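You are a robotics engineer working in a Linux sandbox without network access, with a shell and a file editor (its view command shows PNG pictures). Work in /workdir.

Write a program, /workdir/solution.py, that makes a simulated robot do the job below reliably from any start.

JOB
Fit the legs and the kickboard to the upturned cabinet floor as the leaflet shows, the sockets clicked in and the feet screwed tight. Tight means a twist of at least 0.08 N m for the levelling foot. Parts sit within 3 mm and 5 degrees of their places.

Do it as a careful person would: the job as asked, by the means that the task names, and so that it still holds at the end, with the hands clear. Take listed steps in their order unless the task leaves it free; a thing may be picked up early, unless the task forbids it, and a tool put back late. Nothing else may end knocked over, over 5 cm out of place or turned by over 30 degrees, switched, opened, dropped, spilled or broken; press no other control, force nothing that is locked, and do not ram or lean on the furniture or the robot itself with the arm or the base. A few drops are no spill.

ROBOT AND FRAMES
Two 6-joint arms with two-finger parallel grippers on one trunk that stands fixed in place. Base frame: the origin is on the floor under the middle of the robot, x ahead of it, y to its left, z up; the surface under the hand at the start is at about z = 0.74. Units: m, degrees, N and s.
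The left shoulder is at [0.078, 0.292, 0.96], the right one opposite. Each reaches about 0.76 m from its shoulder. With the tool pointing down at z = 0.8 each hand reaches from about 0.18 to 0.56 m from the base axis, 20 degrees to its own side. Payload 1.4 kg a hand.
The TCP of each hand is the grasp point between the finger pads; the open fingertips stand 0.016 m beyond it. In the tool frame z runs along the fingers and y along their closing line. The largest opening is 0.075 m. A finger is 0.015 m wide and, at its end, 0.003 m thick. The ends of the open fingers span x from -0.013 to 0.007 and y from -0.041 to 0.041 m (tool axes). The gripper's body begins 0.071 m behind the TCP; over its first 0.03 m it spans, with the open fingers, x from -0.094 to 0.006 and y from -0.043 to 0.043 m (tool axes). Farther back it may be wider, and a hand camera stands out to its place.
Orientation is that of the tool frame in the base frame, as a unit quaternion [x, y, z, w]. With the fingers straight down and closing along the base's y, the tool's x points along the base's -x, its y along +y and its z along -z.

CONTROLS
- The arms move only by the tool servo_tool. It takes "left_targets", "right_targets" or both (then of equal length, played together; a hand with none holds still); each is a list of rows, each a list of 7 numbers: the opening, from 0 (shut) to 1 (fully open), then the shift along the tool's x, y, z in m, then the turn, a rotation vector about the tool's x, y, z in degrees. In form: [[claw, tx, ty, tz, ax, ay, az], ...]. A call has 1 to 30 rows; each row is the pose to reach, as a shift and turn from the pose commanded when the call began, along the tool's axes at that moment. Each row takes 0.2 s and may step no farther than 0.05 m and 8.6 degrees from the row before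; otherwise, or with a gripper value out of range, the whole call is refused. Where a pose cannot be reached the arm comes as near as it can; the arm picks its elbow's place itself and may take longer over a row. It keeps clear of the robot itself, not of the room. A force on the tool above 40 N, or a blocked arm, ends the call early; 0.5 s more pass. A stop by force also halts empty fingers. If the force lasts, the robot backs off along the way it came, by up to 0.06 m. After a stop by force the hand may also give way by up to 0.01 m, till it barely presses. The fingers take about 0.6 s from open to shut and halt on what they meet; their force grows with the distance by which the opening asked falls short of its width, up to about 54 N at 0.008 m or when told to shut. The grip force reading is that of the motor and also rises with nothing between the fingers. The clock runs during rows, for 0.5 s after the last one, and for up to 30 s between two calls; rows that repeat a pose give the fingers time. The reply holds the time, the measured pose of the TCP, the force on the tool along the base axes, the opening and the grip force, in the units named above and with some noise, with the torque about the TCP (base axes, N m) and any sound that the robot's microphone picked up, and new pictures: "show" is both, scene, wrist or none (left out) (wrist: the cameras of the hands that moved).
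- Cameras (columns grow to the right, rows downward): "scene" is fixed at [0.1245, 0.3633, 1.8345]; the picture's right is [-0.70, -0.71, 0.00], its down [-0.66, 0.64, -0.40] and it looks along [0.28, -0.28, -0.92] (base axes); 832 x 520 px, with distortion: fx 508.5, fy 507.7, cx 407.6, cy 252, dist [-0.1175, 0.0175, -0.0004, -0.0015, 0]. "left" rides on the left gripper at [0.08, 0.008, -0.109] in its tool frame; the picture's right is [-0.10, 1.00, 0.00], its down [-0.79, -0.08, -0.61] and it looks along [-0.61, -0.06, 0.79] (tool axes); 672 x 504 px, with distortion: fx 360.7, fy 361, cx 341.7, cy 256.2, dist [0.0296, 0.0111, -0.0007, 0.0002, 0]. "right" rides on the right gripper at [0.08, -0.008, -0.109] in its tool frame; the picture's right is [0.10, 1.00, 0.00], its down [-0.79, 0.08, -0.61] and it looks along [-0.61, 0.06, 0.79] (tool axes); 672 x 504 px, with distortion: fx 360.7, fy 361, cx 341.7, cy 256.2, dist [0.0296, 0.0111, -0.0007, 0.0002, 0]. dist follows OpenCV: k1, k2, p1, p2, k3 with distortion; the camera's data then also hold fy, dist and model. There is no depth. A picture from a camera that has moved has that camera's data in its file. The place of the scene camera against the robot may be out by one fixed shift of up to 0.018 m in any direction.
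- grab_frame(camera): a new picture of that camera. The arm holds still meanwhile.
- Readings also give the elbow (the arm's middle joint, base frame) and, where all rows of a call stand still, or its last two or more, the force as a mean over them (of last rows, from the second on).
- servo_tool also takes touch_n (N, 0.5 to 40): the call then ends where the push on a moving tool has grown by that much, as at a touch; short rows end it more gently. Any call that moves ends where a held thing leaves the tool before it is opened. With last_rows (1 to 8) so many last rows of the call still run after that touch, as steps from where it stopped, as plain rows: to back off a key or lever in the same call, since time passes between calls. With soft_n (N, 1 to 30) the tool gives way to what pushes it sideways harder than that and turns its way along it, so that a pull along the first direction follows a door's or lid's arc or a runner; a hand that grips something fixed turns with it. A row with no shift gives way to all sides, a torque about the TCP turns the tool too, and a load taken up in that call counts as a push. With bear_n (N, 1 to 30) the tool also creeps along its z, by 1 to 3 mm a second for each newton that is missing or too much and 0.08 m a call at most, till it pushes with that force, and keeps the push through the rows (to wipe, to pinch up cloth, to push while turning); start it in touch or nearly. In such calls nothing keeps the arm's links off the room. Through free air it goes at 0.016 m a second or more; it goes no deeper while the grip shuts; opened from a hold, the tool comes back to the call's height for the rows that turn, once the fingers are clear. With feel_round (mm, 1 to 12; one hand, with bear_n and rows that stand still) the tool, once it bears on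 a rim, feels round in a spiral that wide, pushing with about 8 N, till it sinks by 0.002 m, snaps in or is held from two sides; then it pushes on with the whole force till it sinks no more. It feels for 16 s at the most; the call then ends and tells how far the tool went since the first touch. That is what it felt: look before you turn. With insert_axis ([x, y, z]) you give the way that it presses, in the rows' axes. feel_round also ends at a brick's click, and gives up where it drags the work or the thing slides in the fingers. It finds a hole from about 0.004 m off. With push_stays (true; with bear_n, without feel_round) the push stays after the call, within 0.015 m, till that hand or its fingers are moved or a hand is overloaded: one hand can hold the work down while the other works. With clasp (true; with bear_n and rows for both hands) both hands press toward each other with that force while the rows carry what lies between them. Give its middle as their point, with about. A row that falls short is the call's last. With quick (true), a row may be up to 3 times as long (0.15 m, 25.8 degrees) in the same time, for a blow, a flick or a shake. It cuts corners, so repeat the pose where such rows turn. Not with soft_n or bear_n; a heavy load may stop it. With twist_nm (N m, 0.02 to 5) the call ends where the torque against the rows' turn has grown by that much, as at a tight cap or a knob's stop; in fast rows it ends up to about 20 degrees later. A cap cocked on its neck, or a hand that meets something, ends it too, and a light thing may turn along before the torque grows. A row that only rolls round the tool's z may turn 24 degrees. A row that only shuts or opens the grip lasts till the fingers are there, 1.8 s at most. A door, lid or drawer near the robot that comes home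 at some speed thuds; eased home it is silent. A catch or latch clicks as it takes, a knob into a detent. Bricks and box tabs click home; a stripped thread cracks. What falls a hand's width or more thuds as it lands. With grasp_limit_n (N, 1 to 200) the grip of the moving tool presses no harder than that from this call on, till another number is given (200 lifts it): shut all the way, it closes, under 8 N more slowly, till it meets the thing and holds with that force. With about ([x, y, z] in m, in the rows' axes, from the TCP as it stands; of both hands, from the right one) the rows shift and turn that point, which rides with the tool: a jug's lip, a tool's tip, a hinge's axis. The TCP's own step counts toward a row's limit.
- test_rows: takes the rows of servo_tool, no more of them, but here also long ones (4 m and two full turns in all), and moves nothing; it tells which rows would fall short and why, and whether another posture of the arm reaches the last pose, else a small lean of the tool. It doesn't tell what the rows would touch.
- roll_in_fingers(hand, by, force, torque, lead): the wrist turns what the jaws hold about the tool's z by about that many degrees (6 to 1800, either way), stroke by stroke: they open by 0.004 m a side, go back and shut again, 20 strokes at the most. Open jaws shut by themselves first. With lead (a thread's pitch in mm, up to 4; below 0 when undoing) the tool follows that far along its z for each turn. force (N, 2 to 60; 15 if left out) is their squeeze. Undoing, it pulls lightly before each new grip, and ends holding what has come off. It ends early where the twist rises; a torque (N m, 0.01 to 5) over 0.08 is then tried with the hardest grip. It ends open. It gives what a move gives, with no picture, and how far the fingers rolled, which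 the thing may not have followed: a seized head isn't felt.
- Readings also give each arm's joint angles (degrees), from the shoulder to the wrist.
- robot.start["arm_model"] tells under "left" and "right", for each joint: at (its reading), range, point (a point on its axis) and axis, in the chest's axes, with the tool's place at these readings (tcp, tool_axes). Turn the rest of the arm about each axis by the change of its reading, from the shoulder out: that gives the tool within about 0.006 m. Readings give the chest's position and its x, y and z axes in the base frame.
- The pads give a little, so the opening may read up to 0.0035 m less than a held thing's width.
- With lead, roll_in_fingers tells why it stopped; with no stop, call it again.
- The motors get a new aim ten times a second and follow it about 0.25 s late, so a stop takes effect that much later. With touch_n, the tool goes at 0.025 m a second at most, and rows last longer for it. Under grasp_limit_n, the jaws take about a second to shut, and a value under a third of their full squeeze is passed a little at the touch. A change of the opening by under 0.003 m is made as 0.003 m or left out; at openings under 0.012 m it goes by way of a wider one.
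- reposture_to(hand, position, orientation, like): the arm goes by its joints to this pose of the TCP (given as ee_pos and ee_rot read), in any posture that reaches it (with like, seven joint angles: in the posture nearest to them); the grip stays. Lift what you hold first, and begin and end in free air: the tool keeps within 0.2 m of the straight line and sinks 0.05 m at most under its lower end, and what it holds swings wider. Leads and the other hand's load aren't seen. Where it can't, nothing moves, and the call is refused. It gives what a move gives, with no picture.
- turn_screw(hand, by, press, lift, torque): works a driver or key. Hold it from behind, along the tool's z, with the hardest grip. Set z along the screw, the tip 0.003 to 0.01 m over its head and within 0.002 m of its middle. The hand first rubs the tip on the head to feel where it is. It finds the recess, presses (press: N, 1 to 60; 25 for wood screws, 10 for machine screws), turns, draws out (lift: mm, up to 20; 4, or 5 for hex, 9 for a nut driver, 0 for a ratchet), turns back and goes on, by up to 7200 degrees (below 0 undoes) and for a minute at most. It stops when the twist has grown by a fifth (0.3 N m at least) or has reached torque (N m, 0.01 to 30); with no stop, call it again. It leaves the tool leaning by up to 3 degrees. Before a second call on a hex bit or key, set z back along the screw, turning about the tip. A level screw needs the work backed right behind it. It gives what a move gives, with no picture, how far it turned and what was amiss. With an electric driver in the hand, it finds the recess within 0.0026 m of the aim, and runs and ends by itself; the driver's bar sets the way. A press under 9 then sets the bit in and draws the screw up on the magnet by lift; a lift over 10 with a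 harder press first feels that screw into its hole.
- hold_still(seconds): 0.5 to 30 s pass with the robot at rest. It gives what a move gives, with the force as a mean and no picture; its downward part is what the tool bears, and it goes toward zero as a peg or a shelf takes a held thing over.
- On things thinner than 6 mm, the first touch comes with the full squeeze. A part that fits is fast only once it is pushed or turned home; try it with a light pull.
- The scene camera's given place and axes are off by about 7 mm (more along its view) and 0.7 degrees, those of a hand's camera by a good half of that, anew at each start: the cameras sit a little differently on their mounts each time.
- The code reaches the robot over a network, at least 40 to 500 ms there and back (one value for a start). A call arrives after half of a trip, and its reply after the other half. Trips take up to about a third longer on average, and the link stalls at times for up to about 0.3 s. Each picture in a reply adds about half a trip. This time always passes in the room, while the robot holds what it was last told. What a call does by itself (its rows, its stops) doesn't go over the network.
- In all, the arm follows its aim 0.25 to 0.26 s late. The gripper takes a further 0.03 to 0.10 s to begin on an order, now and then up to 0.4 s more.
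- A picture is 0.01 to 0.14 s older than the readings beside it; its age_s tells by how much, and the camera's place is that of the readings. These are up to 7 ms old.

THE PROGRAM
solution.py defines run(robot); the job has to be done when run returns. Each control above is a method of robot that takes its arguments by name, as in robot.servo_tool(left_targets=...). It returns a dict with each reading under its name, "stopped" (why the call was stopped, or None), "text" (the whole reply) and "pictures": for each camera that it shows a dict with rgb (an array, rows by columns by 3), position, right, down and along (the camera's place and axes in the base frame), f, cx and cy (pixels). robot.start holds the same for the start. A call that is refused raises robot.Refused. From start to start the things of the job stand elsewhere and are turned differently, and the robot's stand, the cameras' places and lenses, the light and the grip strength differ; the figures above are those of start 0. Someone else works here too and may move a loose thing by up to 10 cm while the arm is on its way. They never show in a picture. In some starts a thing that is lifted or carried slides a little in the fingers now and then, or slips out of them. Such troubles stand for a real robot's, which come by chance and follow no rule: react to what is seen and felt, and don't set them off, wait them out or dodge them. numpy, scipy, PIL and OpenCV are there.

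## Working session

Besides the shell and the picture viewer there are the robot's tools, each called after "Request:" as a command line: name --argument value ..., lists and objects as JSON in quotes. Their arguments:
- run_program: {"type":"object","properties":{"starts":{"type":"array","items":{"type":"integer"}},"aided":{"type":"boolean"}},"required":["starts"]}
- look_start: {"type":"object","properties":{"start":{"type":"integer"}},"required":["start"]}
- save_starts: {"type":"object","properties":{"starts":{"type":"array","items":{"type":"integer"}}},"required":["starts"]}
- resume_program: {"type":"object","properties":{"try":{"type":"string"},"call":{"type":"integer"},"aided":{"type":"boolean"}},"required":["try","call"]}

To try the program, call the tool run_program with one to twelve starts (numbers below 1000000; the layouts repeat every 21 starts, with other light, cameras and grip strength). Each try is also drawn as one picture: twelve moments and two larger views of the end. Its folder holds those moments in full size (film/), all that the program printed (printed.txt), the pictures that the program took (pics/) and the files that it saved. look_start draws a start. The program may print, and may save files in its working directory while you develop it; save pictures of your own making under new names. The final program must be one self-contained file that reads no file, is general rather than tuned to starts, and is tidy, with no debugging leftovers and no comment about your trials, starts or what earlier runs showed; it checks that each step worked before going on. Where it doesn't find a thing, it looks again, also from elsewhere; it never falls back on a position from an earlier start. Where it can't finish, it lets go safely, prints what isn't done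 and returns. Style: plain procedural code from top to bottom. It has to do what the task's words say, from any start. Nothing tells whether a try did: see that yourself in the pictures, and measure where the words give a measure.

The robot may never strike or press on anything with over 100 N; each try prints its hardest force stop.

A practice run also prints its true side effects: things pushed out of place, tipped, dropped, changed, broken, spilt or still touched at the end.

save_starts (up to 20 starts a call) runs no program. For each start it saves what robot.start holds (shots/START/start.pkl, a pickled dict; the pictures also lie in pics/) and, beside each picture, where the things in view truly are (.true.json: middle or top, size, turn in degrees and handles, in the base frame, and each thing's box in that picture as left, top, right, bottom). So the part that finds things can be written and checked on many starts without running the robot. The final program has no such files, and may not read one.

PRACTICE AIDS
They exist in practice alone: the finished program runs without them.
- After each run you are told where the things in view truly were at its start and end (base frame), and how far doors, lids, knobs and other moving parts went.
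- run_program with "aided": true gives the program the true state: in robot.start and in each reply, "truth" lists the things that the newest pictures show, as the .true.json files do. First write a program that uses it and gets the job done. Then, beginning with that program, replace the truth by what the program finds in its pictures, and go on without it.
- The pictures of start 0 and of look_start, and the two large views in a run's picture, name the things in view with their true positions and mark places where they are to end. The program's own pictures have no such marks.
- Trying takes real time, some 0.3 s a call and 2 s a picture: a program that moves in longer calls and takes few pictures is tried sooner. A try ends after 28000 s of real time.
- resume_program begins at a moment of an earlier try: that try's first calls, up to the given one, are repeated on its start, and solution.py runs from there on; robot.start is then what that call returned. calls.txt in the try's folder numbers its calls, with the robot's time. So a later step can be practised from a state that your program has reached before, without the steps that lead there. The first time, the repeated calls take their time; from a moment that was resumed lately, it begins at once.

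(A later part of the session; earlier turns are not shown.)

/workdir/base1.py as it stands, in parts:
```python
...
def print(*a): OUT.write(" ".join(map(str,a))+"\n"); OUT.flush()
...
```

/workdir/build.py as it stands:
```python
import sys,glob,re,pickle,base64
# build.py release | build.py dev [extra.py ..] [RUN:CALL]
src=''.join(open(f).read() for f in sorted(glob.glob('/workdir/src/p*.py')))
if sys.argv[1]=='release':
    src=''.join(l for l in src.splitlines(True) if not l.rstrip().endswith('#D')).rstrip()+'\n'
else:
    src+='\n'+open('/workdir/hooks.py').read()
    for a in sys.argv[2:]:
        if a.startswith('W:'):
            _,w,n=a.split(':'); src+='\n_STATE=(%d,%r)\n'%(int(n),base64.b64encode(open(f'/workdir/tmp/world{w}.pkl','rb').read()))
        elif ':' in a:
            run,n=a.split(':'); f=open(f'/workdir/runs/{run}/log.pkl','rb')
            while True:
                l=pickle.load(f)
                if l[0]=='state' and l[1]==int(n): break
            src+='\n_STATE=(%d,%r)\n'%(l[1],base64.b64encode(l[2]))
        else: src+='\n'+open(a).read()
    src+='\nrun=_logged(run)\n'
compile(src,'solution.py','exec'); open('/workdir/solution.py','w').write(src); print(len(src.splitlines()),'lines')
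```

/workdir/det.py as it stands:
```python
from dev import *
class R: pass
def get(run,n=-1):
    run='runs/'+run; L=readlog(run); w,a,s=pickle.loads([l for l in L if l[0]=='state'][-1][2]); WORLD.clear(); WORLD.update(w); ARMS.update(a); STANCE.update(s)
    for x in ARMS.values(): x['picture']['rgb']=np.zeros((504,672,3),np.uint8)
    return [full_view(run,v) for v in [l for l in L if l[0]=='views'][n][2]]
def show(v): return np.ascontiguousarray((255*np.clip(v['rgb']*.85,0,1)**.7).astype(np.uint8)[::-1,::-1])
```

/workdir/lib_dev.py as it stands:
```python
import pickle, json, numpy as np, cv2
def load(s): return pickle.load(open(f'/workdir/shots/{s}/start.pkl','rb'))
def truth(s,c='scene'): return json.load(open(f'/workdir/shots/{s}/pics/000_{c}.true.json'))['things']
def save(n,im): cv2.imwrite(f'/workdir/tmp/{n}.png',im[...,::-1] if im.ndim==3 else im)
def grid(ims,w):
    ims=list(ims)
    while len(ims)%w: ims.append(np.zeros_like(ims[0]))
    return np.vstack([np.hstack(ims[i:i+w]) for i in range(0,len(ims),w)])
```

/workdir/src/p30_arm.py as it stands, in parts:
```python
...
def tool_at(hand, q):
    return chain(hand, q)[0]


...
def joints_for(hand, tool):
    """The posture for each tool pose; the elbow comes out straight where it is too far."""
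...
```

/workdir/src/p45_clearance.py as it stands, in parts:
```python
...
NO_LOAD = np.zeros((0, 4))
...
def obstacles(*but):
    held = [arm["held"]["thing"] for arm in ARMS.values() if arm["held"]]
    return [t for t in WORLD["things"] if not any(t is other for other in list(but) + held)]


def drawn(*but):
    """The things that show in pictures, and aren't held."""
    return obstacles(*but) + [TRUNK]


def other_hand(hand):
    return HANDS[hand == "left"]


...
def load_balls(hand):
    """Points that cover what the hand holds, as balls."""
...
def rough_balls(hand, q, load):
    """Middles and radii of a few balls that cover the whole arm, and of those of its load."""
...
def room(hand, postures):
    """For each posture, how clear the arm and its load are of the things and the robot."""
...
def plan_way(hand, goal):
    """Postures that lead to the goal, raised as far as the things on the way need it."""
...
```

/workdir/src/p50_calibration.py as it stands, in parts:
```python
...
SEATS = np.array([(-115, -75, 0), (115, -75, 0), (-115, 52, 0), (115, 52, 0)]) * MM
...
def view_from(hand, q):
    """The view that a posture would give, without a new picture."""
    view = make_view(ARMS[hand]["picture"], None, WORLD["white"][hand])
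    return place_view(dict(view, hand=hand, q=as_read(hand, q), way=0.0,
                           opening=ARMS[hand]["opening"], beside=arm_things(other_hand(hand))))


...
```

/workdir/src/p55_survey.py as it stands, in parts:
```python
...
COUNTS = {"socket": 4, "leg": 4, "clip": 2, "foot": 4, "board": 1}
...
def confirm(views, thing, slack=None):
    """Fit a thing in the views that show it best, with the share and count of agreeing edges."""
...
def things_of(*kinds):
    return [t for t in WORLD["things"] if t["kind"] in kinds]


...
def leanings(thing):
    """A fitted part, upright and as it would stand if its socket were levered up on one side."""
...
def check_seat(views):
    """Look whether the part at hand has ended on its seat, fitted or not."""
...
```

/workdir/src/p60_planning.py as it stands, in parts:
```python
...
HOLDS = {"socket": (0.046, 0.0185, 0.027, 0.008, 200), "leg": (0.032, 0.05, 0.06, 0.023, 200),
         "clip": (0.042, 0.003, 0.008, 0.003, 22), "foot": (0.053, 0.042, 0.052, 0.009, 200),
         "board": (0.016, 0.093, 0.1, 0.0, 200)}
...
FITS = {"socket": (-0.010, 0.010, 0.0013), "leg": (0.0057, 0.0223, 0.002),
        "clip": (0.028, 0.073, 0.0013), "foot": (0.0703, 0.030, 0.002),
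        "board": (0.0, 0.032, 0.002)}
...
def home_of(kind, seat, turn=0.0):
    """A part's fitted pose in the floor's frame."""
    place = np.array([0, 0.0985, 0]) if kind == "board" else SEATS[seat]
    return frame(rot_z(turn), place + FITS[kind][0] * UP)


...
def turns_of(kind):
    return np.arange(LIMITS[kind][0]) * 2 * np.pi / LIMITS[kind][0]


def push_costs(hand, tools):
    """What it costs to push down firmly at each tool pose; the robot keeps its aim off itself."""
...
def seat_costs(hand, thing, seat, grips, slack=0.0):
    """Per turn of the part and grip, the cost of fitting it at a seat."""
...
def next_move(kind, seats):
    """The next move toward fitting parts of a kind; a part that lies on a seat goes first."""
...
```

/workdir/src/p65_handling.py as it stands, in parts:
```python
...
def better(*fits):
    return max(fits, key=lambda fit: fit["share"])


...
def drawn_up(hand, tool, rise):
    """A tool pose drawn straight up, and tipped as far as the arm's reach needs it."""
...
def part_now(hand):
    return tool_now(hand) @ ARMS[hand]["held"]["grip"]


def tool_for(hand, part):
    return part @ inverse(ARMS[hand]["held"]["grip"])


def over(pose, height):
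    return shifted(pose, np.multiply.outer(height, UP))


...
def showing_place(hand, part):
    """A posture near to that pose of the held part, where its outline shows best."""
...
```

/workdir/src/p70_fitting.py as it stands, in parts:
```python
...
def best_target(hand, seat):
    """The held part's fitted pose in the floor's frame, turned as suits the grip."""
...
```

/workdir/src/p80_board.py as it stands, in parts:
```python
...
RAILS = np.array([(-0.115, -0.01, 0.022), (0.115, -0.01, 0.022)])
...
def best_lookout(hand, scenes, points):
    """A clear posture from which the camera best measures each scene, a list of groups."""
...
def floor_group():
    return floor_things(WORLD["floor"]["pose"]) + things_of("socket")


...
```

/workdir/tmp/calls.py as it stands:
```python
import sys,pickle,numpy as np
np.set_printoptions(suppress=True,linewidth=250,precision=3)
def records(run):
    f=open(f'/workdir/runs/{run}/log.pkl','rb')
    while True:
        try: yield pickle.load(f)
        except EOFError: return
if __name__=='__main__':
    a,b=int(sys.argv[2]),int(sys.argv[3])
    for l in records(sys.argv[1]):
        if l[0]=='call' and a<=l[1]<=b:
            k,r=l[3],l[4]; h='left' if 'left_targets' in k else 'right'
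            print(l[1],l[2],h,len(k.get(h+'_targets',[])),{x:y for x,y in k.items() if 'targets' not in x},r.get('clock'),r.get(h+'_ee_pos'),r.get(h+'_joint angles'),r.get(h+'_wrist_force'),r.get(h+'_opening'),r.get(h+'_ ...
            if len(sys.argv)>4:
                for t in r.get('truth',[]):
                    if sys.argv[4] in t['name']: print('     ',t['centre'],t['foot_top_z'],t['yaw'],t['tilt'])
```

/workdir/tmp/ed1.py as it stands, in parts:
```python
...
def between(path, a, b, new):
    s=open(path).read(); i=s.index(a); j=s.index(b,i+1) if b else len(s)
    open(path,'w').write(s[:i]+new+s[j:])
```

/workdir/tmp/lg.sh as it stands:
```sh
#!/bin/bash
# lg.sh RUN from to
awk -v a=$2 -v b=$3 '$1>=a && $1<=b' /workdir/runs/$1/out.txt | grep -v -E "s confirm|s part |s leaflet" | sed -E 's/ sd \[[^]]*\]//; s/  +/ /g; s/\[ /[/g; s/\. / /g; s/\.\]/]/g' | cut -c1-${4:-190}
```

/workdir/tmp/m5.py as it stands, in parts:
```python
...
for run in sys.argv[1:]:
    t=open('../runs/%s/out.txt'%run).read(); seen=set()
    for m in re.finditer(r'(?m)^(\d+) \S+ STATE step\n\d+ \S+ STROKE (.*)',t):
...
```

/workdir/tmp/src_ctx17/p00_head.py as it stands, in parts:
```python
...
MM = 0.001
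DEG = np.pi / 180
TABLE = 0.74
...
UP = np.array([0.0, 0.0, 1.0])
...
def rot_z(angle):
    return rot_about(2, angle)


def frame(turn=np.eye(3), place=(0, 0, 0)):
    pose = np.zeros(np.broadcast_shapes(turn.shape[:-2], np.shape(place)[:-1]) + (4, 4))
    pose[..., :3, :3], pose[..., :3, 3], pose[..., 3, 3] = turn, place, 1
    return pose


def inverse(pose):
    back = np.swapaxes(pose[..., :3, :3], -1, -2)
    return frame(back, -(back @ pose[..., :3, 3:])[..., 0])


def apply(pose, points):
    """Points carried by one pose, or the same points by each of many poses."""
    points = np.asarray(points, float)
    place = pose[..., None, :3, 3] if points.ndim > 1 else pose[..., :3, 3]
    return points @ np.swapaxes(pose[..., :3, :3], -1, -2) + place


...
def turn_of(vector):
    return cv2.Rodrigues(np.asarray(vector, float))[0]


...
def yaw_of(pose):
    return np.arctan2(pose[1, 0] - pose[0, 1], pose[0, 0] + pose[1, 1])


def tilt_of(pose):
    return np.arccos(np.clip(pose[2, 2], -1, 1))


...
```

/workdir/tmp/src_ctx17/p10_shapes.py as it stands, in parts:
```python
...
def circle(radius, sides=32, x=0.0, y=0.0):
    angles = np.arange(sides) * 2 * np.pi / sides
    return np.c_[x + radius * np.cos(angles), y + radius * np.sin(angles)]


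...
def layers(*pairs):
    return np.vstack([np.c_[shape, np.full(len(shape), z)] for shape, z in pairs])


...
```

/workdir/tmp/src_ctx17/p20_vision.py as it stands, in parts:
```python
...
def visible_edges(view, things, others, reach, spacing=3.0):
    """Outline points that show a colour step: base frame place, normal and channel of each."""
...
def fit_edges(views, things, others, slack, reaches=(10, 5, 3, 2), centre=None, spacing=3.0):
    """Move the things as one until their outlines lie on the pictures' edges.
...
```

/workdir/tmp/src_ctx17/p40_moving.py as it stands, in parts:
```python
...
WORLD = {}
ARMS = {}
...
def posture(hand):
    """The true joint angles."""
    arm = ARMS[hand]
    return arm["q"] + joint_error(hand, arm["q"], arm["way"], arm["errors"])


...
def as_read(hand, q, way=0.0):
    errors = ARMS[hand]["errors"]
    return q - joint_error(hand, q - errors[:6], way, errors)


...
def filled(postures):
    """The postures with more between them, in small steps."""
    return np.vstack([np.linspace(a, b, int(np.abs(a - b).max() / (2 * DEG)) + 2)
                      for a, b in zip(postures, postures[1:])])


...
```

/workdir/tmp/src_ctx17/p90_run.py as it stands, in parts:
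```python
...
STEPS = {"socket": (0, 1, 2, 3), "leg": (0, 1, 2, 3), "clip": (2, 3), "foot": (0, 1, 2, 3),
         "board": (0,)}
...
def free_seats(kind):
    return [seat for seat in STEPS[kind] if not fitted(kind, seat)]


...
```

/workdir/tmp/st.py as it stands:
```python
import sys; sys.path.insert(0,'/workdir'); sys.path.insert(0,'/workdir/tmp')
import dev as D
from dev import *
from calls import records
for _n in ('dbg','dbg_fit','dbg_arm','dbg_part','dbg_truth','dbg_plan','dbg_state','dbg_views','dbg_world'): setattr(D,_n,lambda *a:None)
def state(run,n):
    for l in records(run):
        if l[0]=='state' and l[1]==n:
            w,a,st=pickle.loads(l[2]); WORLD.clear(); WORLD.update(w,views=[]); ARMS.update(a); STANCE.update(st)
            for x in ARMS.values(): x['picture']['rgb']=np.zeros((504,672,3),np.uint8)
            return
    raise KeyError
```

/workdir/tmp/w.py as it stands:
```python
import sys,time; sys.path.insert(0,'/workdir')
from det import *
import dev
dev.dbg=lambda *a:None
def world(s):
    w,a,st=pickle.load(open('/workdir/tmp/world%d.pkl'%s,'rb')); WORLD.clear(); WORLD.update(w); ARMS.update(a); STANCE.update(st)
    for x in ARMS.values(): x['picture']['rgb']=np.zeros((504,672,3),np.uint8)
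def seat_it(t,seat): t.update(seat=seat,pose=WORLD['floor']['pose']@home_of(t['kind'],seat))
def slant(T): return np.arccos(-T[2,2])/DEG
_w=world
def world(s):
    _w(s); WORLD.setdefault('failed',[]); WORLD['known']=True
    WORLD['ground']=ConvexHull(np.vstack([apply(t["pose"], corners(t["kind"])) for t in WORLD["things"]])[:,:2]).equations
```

```bash
cd /workdir/tmp; cat > e.py <<'E'
from ed1 import *
C='../src/p45_clearance.py'; P='../src/p60_planning.py'; F='../src/p70_fitting.py'; B='../src/p80_board.py'; S='../src/p55_survey.py'; H='../src/p65_handling.py'; A='../src/p30_arm.py'
between(S,'def leanings(thing):','def check_seat(','''def leanings(thing):
    """A fitted part, upright and as it would stand if its socket were levered up on one side."""
    seat = apply(WORLD["floor"]["pose"], SEATS[thing["seat"]])
    upright = frame(rot_z(yaw_of(thing["pose"])), (0, 0, thing["pose"][2, 3] - seat[2]))
    leans = np.vstack([0 * UP, layers((circle(4 * DEG, 6), 0), (circle(9 * DEG, 12), 0))])
    return [dict(thing, pose=frame(turn_of(lean), seat) @ upright) for lean in leans]


def is_covered(thing):
    """Whether a part is fitted under another, and so can't be missing."""
    tops = [t["pose"][2, 3] for t in things_of("leg", "foot") if t.get("seat") == thing.get("seat")]
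    return "seat" in thing and max(tops, default=0) > thing["pose"][2, 3] + 0.01


def check_things(views):
    """Forget the parts that aren't where they were; the one at hand has to show that it is."""
    for thing in sorted(things_of(*COUNTS), key=lambda thing: -thing["pose"][2, 3]):
        if is_covered(thing):
            continue
        found = confirm(views, thing)
        if "seat" in thing and thing["kind"] == "foot" and found["share"] < 0.55:
            found = better(found, *(confirm(views, leaning) for leaning in leanings(thing)))
            thing["tight"] = thing.get("tight") and tilt_of(found["pose"]) < 3 * DEG
        unseen = found["edges"] < 60 and thing is not WORLD["plan"].get("thing")
        if found["share"] < (0.3 if "seat" in thing else 0.6) and not unseen:
            WORLD["things"] = obstacles(thing)
        elif "seat" not in thing and found["share"] >= 0.6:
            thing["pose"] = found["pose"]


''')
E
python3 e.py; cd ..; python3 build.py dev; cd tmp;  export OMP_NUM_THREADS=1 OPENBLAS_NUM_THREADS=1; (python3 pl.py 0 11 12 13 14 15 16 17 18 19 20 1 > pl_a.txt 2>&1 &) ; cat d5.py | head -40; sleep 500; cat pl_a.txt
```

```text
3022 lines
import sys,time; sys.path.insert(0,'/workdir')
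from det import *
import dev, fake, glob
dev.dbg=lambda *a: print('  ',*[round(float(x),2) if isinstance(x,(float,np.floating)) else x for x in a]) if '-v' in sys.argv else None
for s in [int(a) for a in sys.argv[1:] if a!='-v']:
    V=get(glob.glob("runs/02[89]_start%d"%s)[0][5:]); WORLD["things"]=[WORLD["floor"]]; WORLD["plan"]={}; t=time.time(); find_things(V,False); th=fake.things_of(s)
    G=WORLD['floor']['pose']@inverse([t for t in th if t['kind']=='floor'][0]['pose']); out=[]
    for x in th:
        c=things_of(x['kind']); P=G@x['pose']
        if x['kind']=='floor': continue
        m=min(c,key=lambda y:np.linalg.norm(y['pose'][:2,3]-P[:2,3]),default=None)
        if m is None: out.append(x['kind']+' NONE'); continue
        d=step_between(P,m['pose']); dy=wrap(yaw_of(m['pose'])-yaw_of(P),2*np.pi/LIMITS[x["kind"]][0])/DEG
        if np.hypot(*d[:2])>.004 or abs(d[2])>.003 or tilt_of(m['pose'])>3*DEG or (abs(dy)>5 and x['kind']!='foot'): out.append('%s %s y%.0f t%.0f'%(x['kind'],(d[:3]*1000).round(),dy,tilt_of(m['pose'])/DEG))
    print(s,'%.0fs'%(time.time()-t),len(WORLD['things']),out)

0 54s  sL2/10 sL3/10 sL0/5 sL1/15 lL2/10 lL3/10 lL0/10 lL1/15 cR_/3*6 cL2/12 cR3/16 fL2/20 fR3/10 fR0/20 fR1/0 bL0/15
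11 70s  sL3/20 sL2/10 sL1/5 sL0/0 lL3/25 lL2/15 lL1/10 lL0/10 cR3/4 fR_/10 cR_/12 cL2/8 fR3/10 fL_/6*14 fL2/10 fR1/10 fR0/10 bL0/15
12 49s  sL2/10 sL3/15 sL0/10 sL1/10 lL2/10 lL3/35 lL0/25 lL_/55 lR1/10 cL2/20 cR3/12 fL2/15 fR3/15 fR0/30 fR1/10 bL0/24*0
13 43s  sL3/20 sL2/10 sL1/10 sL0/10 lL3/35 lL_/45*14 lL2/10 lL1/10 lL_/55 lL0/10 cR3/20 cR_/0*9 cL2/12 fR3/30 fL2/25 fR1/10 fR0/40 bL0/33*0(S0.5)
14 56s  sL3/25 sL2/10 sL1/10 sL0/10 lL_/60 lL_/75*6 lR3/10 lL2/10 lL1/10 lL0/25 cR3/16 cR2/24 fR3/10 fR2/30 fR1/10 fR0/36*6 bL0/30*0
15 61s  sL2/10 sL3/25 sL0/10 sL1/10 lL2/10 lR3/39*6 lL0/10 lL1/15 cR_/12*6 cL2/12 cR3/8 fR~/29 fR2/48 fR3/25 fR0/10 fR1/15 bR0/30*0
16 58s  sL2/10 sL3/25 sL0/10 sL1/10 lL2/10 lL_/55 lR3/10 lL_/50 lL0/10 lL1/10 cR_/24*6 cL2/12 cR3/12 fL2/20 fR3/10 fR0/20 fR1/10 bL0/30*0
17 51s  sL2/10 sL_/60 sR3/10 sL0/10 sL_/64*30(S0.5) sR1/10 lL2/10 lL3/35 lL0/10 lL1/15 cR2/32 cR3/12 fR2/35 fR3/10 fR0/20 fR1/10 bR0/48*2
18 52s  sL2/10 sL_/35 sR3/10 sL0/10 sL1/10 lL2/30 lL3/35 lL0/25 lL1/10 cL2/12 cR3/20 fL2/10 fR3/15 fR0/40 fR1/10 bL0/15
```

```bash
cd /workdir/tmp; export OMP_NUM_THREADS=1 OPENBLAS_NUM_THREADS=1; tail -3 pl_a.txt; cat > m8.py <<'E'
from w import *
import dev as D
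world(0); WORLD['slack']=0.
for k in range(4):
    p=next_move('socket',free_seats('socket')); t=p['thing']; h=p['hand']
    if p['seat'] is not None:
        c=seat_costs(h,t,p['seat'],p['grip'][None])[:,0]; T=WORLD['floor']['pose']@home_of('socket',p['seat'],turns_of('socket')[c.argmin()])@p['grip']
        print(h,p['seat'],c.round(2),push_costs(h,T[None]),(joints_for(h,T)/DEG).round(),(T[:3,3]/MM).round(),slant(T)); seat_it(t,p['seat'])
E
python3 m8.py
```

```text
19 37s  sL3/20 sL2/10 sL1/10 sL0/10 lL3/40 lL2/15 lL1/10 lL0/10 cR3/12 cR2/40 fR3/10 fR1/10 fR0/35 bL0/54*3
20 52s  sL1/20 sL3/10 sL_/30 sL2/10 bL_/48*2[590. 340.]-60 sL_/60 sR0/10 lL1/10 lL_/66*6 lR0/10 lL3/10 lL2/15 cR3/28 cR2/12 fL1/40 fR0/35 fR3/35 fR2/10 bL0/6*0
1 55s  sL2/10 sL3/27*6 sL0/10 sL_/50 sR1/10 lL2/10 lL3/10 lL0/10 lL1/15 cL2/0 cR_/28 cL3/12 fR3/15 fL0/20 fR1/10 bL_/15*1[510. 420.]15 fL2/40 bL0/12
left 2 [0.05 0.01 0.05  inf] [0.] [ 24.  31. 114.  26.  90.   5.] [373. 160. 781.] 10.000000000000012
left 3 [0.38 0.02 0.39  inf] [0.] [51. 57. 67. 47. 88. -5.] [362. -67. 781.] 10.000000000000012
left 0 [ inf 0.09 0.53  inf] [0.04] [ 35.  16. 138.  22.  89.   2.] [247. 168. 781.] 4.999999999999992
left 1 [ inf 0.47  inf  inf] [0.27] [60. 65. 55. 75. 84. 18.] [237. -63. 783.] 14.999999999999995
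```

```bash
cd /workdir/tmp; for r in 048_start85 048_start104 045_start74 045_start77 045_start80 048_start96 048_start97; do echo -n "$r: "; grep " PLAN " ../runs/$r/out.txt | sed -E 's/.*PLAN (.)[a-z]* .* tilt [0-9]+ (.)[a-z]+ seat ([0-9N])[a-z]* slant ([0-9]+).*/\1\2\3\/\4/' | tr '\n' ' '; echo; done
```

```text
048_start85: sl2/10 sl3/27 sl3/25 sl0/10 slN/50 sl1/10 ll2/15 ll3/10 ll0/10 ll1/10 cl2/0 crN/27 cl3/12 fl2/20 fr3/15 fr1/10 blN/15 fr0/40 bl0/12 
048_start104: slN/30 sr0/10 sl3/20 sl2/10 blN/48 slN/60 sl1/10 ll1/10 llN/65 llN/70 llN/65 lr0/10 lr0/10 ll3/10 ll2/15 cr3/28 cr2/12 fl1/40 fr0/35 fr3/35 fr2/10 bl0/10 
045_start74: sl3/20 sl2/10 sl1/10 sl0/10 ll3/25 ll2/15 ll1/10 ll0/10 cr3/4 frN/10 crN/12 cl2/8 fr3/10 fr1/10 fr0/10 frN/30 
045_start77: sl3/25 sl2/10 sl1/10 sl0/10 llN/75 llN/75 llN/72 llN/75 llN/60 lr3/10 lr3/10 ll2/10 ll1/20 lr0/10 ll0/10 cr3/16 cr2/24 fr3/10 fr2/30 fr1/10 fr0/36 bl0/30 
045_start80: sl2/10 slN/60 sr3/10 sl0/10 slN/64 sr1/10 ll2/10 ll3/35 ll0/10 ll0/10 ll1/15 cr2/32 cr3/12 fr2/35 fr3/10 fr0/20 fr1/10 br0/48 
048_start96: sl2/10 sl3/15 sl0/10 sl1/10 ll2/20 ll2/10 ll3/35 llN/55 llN/55 llN/55 llN/55 llN/55 lr3/10 ll0/25 ll1/35 ll1/35 cl2/20 cr3/12 fl2/15 fr3/15 fr0/30 fr1/10 bl0/21 
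048_start97: sl3/20 sl2/10 sl1/10 sl0/10 llN/45 llN/55 ll3/35 ll2/10 ll1/10 ll0/10 ll0/10 cr3/20 crN/0 cl2/12 fr3/30 fl2/25 fr1/10 fr0/40 bl0/33 
```

```bash
cd /workdir/tmp; grep "PLAN leg\|TROUBLE" ../runs/048_start96/out.txt | cut -c1-170; grep "PLAN leg\|TROUBLE" ../runs/045_start77/out.txt | cut -c1-170 | head -8;  grep "PLAN leg\|TROUBLE" ../runs/048_start104/out.txt | cut -c1-170 | head -6; n=$(grep "PLAN leg.*None" ../runs/048_start96/out.txt | head -1 | cut -d' ' -f1); bash lg.sh 048_start96 $n $((n+14)) 170 | grep "fit m\|PLAN"
```

```text
210 446s PLAN leg [617. 317. 788.] tilt 0 left seat 2 slant 20 pad [ 0.  0. 61.] [-2. 66. 43. 51. 91.  3.]
212 457s PLAN leg [523. 432. 788.] tilt 0 left seat 2 slant 10 pad [ 0.  0. 60.] [-16.  55.  63.  52.  91.   4.]
235 502s PLAN leg [665. 420. 787.] tilt 0 left seat 3 slant 35 pad [ 0.  0. 62.] [-11.  66.  47.  32.  91.   1.]
236 510s PLAN leg [664.  85. 788.] tilt 0 left seat None slant 55 pad [ 0.  0. 62.] [ 12.  68.  54.  16.  52. -33.] to [438.  -6. 756.] tilt 0
238 522s PLAN leg [664.  82. 788.] tilt 0 left seat None slant 55 pad [ 0.  0. 62.] [ 12.  68.  53.  16.  52. -33.] to [390.  65. 756.] tilt 0
240 532s PLAN leg [665.  84. 788.] tilt 0 left seat None slant 55 pad [ 0.  0. 62.] [ 11.  70.  49.  20.  51. -35.] to [340.  66. 756.] tilt 0
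241 540s PLAN leg [665.  84. 788.] tilt 0 left seat None slant 55 pad [ 0.  0. 62.] [ 11.  69.  50.  18.  51. -34.] to [438.  -6. 756.] tilt 0
242 548s PLAN leg [665.  83. 788.] tilt 0 left seat None slant 55 pad [ 0.  0. 62.] [ 11.  71.  47.  21.  50. -36.] to [340.  66. 756.] tilt 0
261 589s PLAN leg [341.  -5. 803.] tilt 0 right seat 3 slant 10 pad [ 0.  0. 60.] [46. 36. 92. 42. 90.  3.]
289 646s PLAN leg [621. 318. 788.] tilt 0 left seat 0 slant 25 pad [ 0.  0. 61.] [-1. 61. 54. 41. 97. 15.]
314 700s PLAN leg [665. 420. 787.] tilt 0 left seat 1 slant 35 pad [ 0.  0. 62.] [-11.  66.  48.  32.  91.   1.]
315 707s PLAN leg [665. 419. 787.] tilt 0 left seat 1 slant 35 pad [ 0.  0. 62.] [-11.  66.  48.  32.  89.  -1.]
203 454s PLAN leg [689.  27. 788.] tilt 0 left seat None slant 75 pad [ 0.  0. 84.] [ 13.  77.  45.  -8.  38. -20.] to [403.  35. 756.] tilt 0
204 468s PLAN leg [691.  27. 788.] tilt 0 left seat None slant 75 pad [ 0.  0. 84.] [ 13.  77.  46.  -8.  38. -19.] to [303.  34. 756.] tilt 0
206 477s PLAN leg [690.  25. 788.] tilt 0 left seat None slant 72 pad [ 0.  0. 84.] [ 13.  77.  43.  -2.  40. -22.] to [403.  35. 756.] tilt 0
207 486s PLAN leg [691.  25. 788.] tilt 0 left seat None slant 75 pad [ 0.  0. 84.] [ 13.  77.  46.  -9.  39. -19.] to [454. -34. 756.] tilt 0
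227 528s PLAN leg [751. 264. 787.] tilt 0 left seat None slant 60 pad [ 0.  0. 62.] [ -2.  73.  50.   1.  67. -14.] to [403.  35. 756.] tilt 0
247 577s PLAN leg [455. -35. 803.] tilt 0 right seat 3 slant 10 pad [ 0.  0. 60.] [34. 53. 64. 54. 90.  4.]
251 594s PLAN leg [453. -33. 803.] tilt 0 right seat 3 slant 10 pad [ 0.  0. 60.] [ 35.  52.  64.  54.  88. -10.]
271 636s PLAN leg [467. 373. 787.] tilt 0 left seat 2 slant 10 pad [ 0.  0. 60.] [-10.  39.  92.  39.  88. -10.]
271 624s PLAN leg [289. 260. 789.] tilt 0 left seat 1 slant 10 pad [ 0.  0. 60.] [ 12.   6. 140.  26.  84. -34.]
293 670s PLAN leg [758. 139. 789.] tilt 0 left seat None slant 65 pad [ 0.  0. 62.] [ 17.  77.  44.  -4. 108.   9.] to [441. -10. 756.] tilt 0
294 682s PLAN leg [761. 142. 789.] tilt 0 left seat None slant 70 pad [ 0.  0. 61.] [ 17.  76.  50. -14. 111.   8.] to [391.  -5. 756.] tilt 0
296 690s PLAN leg [761. 142. 789.] tilt 0 left seat None slant 65 pad [ 0.  0. 62.] [ 17.  78.  42.  -3. 108.   9.] to [441. -10. 756.] tilt 0
316 737s PLAN leg [445. -13. 803.] tilt 0 right seat 0 slant 10 pad [ 0.  0. 60.] [37. 54. 61. 56. 92. 15.]
319 753s PLAN leg [444. -13. 803.] tilt 0 right seat 0 slant 10 pad [ 0.  0. 60.] [37. 54. 61. 56. 88. -7.]
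236 510s fit m leg 0.94 187 d [-0.4 0 -2.1 -0.1 -0 29.2] at [664.6 420.4 737.8] 64.7 0.1
236 510s PLAN leg [664 85 788] tilt 0 left seat None slant 55 pad [0 0 62] [12 68 54 16 52 -33] to [438 -6 756] tilt 0
238 522s fit m leg 0.97 114 d [-0.5 -3.1 -2.1 0 0.2 29.5] at [663.8 82.1 738.3] 29.8 0.2
238 522s PLAN leg [664 82 788] tilt 0 left seat None slant 55 pad [0 0 62] [12 68 53 16 52 -33] to [390 65 756] tilt 0
240 532s fit m leg 0.99 124 d [1.4 2.2 -1.5 0.1 -0 28.2] at [665.2 84.3 738.9] 58.0 0.1
240 532s PLAN leg [665 84 788] tilt 0 left seat None slant 55 pad [0 0 62] [11 70 49 20 51 -35] to [340 66 756] tilt 0
241 540s fit m leg 0.97 132 d [-0.1 0.1 -1.4 0.1 0 30.8] at [665.1 84.3 739 ] 88.8 0.1
241 540s PLAN leg [665 84 788] tilt 0 left seat None slant 55 pad [0 0 62] [11 69 50 18 51 -34] to [438 -6 756] tilt 0
242 548s fit m leg 1.00 134 d [-0.5 -1.2 -1.5 -0.1 0.1 -31.7] at [664.6 83.1 738.9] 57.1 0.2
242 548s PLAN leg [665 83 788] tilt 0 left seat None slant 55 pad [0 0 62] [11 71 47 21 50 -36] to [340 66 756] tilt 0
244 557s fit m leg 0.98 119 d [0.8 1 -1.4 0.1 -0.1 -1.3] at [665.4 84.1 739 ] 55.8 0.1
246 560s fit m leg 0.98 171 d [-0.9 -0.7 -0.5 -0 0 2.8] at [664.5 83.4 738.5] 58.6 0.2
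247 564s fit m leg 0.98 240 d [0.2 0 0.6 0.1 0.1 28.7] at [664.7 83.4 739.1] 87.3 0.2
```

```bash
cd /workdir/tmp; cat > e.py <<'E'
from ed1 import *
S='../src/p55_survey.py'
between(S,'''    return max([fit] + [fit_edges(views''','def slack_of','''    rivals = [fit_edges(views, [dict(thing, pose=fit["pose"] @ frame(rot_z(turn * DEG)))], others,
                        slack, (4, 3, reaches[-1])) for turn in turns]
    return better(fit, *(rival for rival in rivals if rival["share"] > fit["share"] + 0.025))


''')
E
python3 e.py; cd ..; python3 build.py dev; cd tmp; export OMP_NUM_THREADS=1 OPENBLAS_NUM_THREADS=1; cat > m9.py <<'E'
from st import *
import re,time
import dev as D
D.dbg=lambda *a: print('    ',*a) if a[0]=='lookout' else None
def put(h,q): ARMS[h]['q']=as_read(h,q); ARMS[h]['way']=np.zeros(6)
for run in sys.argv[1:]:
    t=open('../runs/%s/out.txt'%run).read()
    n=int(re.findall(r'(?m)^(\d+) \S+ PLAN board.*seat 0',t)[-1]); state(run,n)
    p=next_move('board',[0]); h=p['hand']; o=other_hand(h)
    ARMS[h]['held']={'thing':p['thing'],'grip':inverse(p['grip'])}; ARMS[h]['opening']=.016
    target=best_target(h,0); end=WORLD['floor']['pose']@target
    put(h,joints_for(h,tool_for(h,end@frame(place=(0,.02,.045))))); put(o,np.array([-35, -25, 75, 60, 90, 0]) * DEG)
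    t0=time.time(); print(run,h)
    scenes=[[[{'kind':'board','pose':at}],floor_group()] for at in (part_now(h),end)]
    q=best_lookout(o,scenes,apply(end,RAILS)); way=plan_way(o,q)
    put(o,q); r0=room(h,posture(h))[0]; put(h,joints_for(h,tool_for(h,end))); v=view_from(o,q)
    a,ra=rough_balls(h,posture(h),NO_LOAD); b,rb=rough_balls(o,q,NO_LOAD)
    B={'kind':'board','pose':end}; G=floor_group()
    print('     %.0fs'%(time.time()-t0),'way',way is not None,'gap at home %.0f'%((cdist(a,b)-ra[:,None]-rb).min()/MM),'floor edges',len(visible_edges(v,G,drawn(*G,WORLD['floor'])+[B],2)[0]),'board',len(visible_edges(v,[B],drawn(),2)[0]))
E
python3 m9.py 048_start103 048_start104 045_start67 048_start102 048_start91 045_start78 040_start42 048_start85
```

```text
3022 lines
048_start103 left
     lookout 140 [1.42  1.505 1.579] [-201.611 -240.889  246.447]
     4s way True gap at home 81 floor edges 261 board 145
048_start104 left
     lookout 116 [1.801 1.882 1.895] [  82.392 -336.816   98.493]
     4s way True gap at home 73 floor edges 328 board 125
045_start67 left
     lookout 140 [1.833 2.121 2.139] [ 150.266 -327.403  138.249]
     4s way True gap at home 93 floor edges 228 board 130
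048_start102 left
     lookout 140 [1.378 1.525 1.561] [-237.128 -217.887  240.621]
     4s way True gap at home 73 floor edges 267 board 138
048_start91 left
     lookout 140 [1.488 1.545 1.604] [-138.388 -233.838  223.344]
     4s way True gap at home 85 floor edges 139 board 176
045_start78 right
     lookout 140 [1.288 1.398 1.44 ] [-133.817  324.901  120.35 ]
     4s way True gap at home 119 floor edges 296 board 147
040_start42 left
     lookout 140 [1.594 1.631 1.631] [-248.378 -222.112  271.076]
     4s way True gap at home 89 floor edges 261 board 148
048_start85 left
     lookout 140 [1.607 1.662 1.691] [-303.232 -176.037  229.221]
     4s way True gap at home 71 floor edges 232 board 110
```

```bash
cd /workdir/tmp; export OMP_NUM_THREADS=1 OPENBLAS_NUM_THREADS=1; cat > m10.py <<'E'
from st import *
import re,time
def put(h,q): ARMS[h]['q']=as_read(h,q); ARMS[h]['way']=np.zeros(6)
for run in sys.argv[1:]:
    t=open('../runs/%s/out.txt'%run).read(); out=''
    for n in re.findall(r'(?m)^(\d+) \S+ PLAN ',t)[::2]:
        try: state(run,int(n))
        except KeyError: continue
        kind=next(k for k in STEPS if free_seats(k)); p=next_move(kind,free_seats(kind)); h=p['hand']; o=other_hand(h); th=p['thing']
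        if p['seat'] is None or kind=='board': continue
        put(o,np.array([-35, -25, 75, 60, 90, 0]) * DEG)
        ARMS[h]['held']={'thing':th,'grip':inverse(p['grip'])}; ARMS[h]['opening']=HOLDS[kind][0]
        put(h,joints_for(h,drawn_up(h,th['pose']@p['grip'],.035)))
        q=showing_place(h,over(WORLD['floor']['pose']@best_target(h,p['seat']),FITS[kind][1]+.018)); t0=time.time(); way=plan_way(h,q); path=filled(way)
        z=apply(tool_at(h,path),load_balls(h)[:,:3])[...,2].min(1); g=room(h,path)
        out+=' | %s %.0f/%.0f g%.0f %.1fs'%(kind[0],(z.mean()-TABLE)/MM,(z.max()-TABLE)/MM,g[len(g)//4:-len(g)//4].min()/MM,time.time()-t0)
    print(run,out,flush=True)
E
python3 m10.py 048_start93 048_start87 048_start102
```

```text
048_start93  | s 89/112 g51 0.0s | s 61/71 g37 0.0s | l 86/102 g30 0.0s | l 137/160 g35 0.1s | l 88/101 g57 0.0s | c 126/152 g34 0.1s | f 139/162 g44 0.4s | f 167/208 g49 0.2s
048_start87  | s 65/76 g46 0.0s | s 60/71 g42 0.0s | s 65/75 g30 0.0s | l 123/160 g35 0.1s | l 120/149 g41 0.1s | c 98/135 g45 0.0s | c 139/161 g46 0.1s | f 93/134 g55 0.0s | f 153/191 g44 0.1s
048_start102  | s 58/71 g35 0.0s | s 43/51 g24 0.0s | s 67/77 g32 0.0s | l 155/190 g66 0.1s | l 136/161 g45 0.1s | c 101/135 g33 0.0s | f 133/163 g45 0.1s | f 171/225 g48 0.2s
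```

```bash
cd /workdir; python3 build.py dev; wc -l solution.py; python3 -c "import ast;ast.parse(open('solution.py').read())"; ls runs | tail -3
```

```text
3022 lines
3022 solution.py
048_start95
048_start96
048_start97
```

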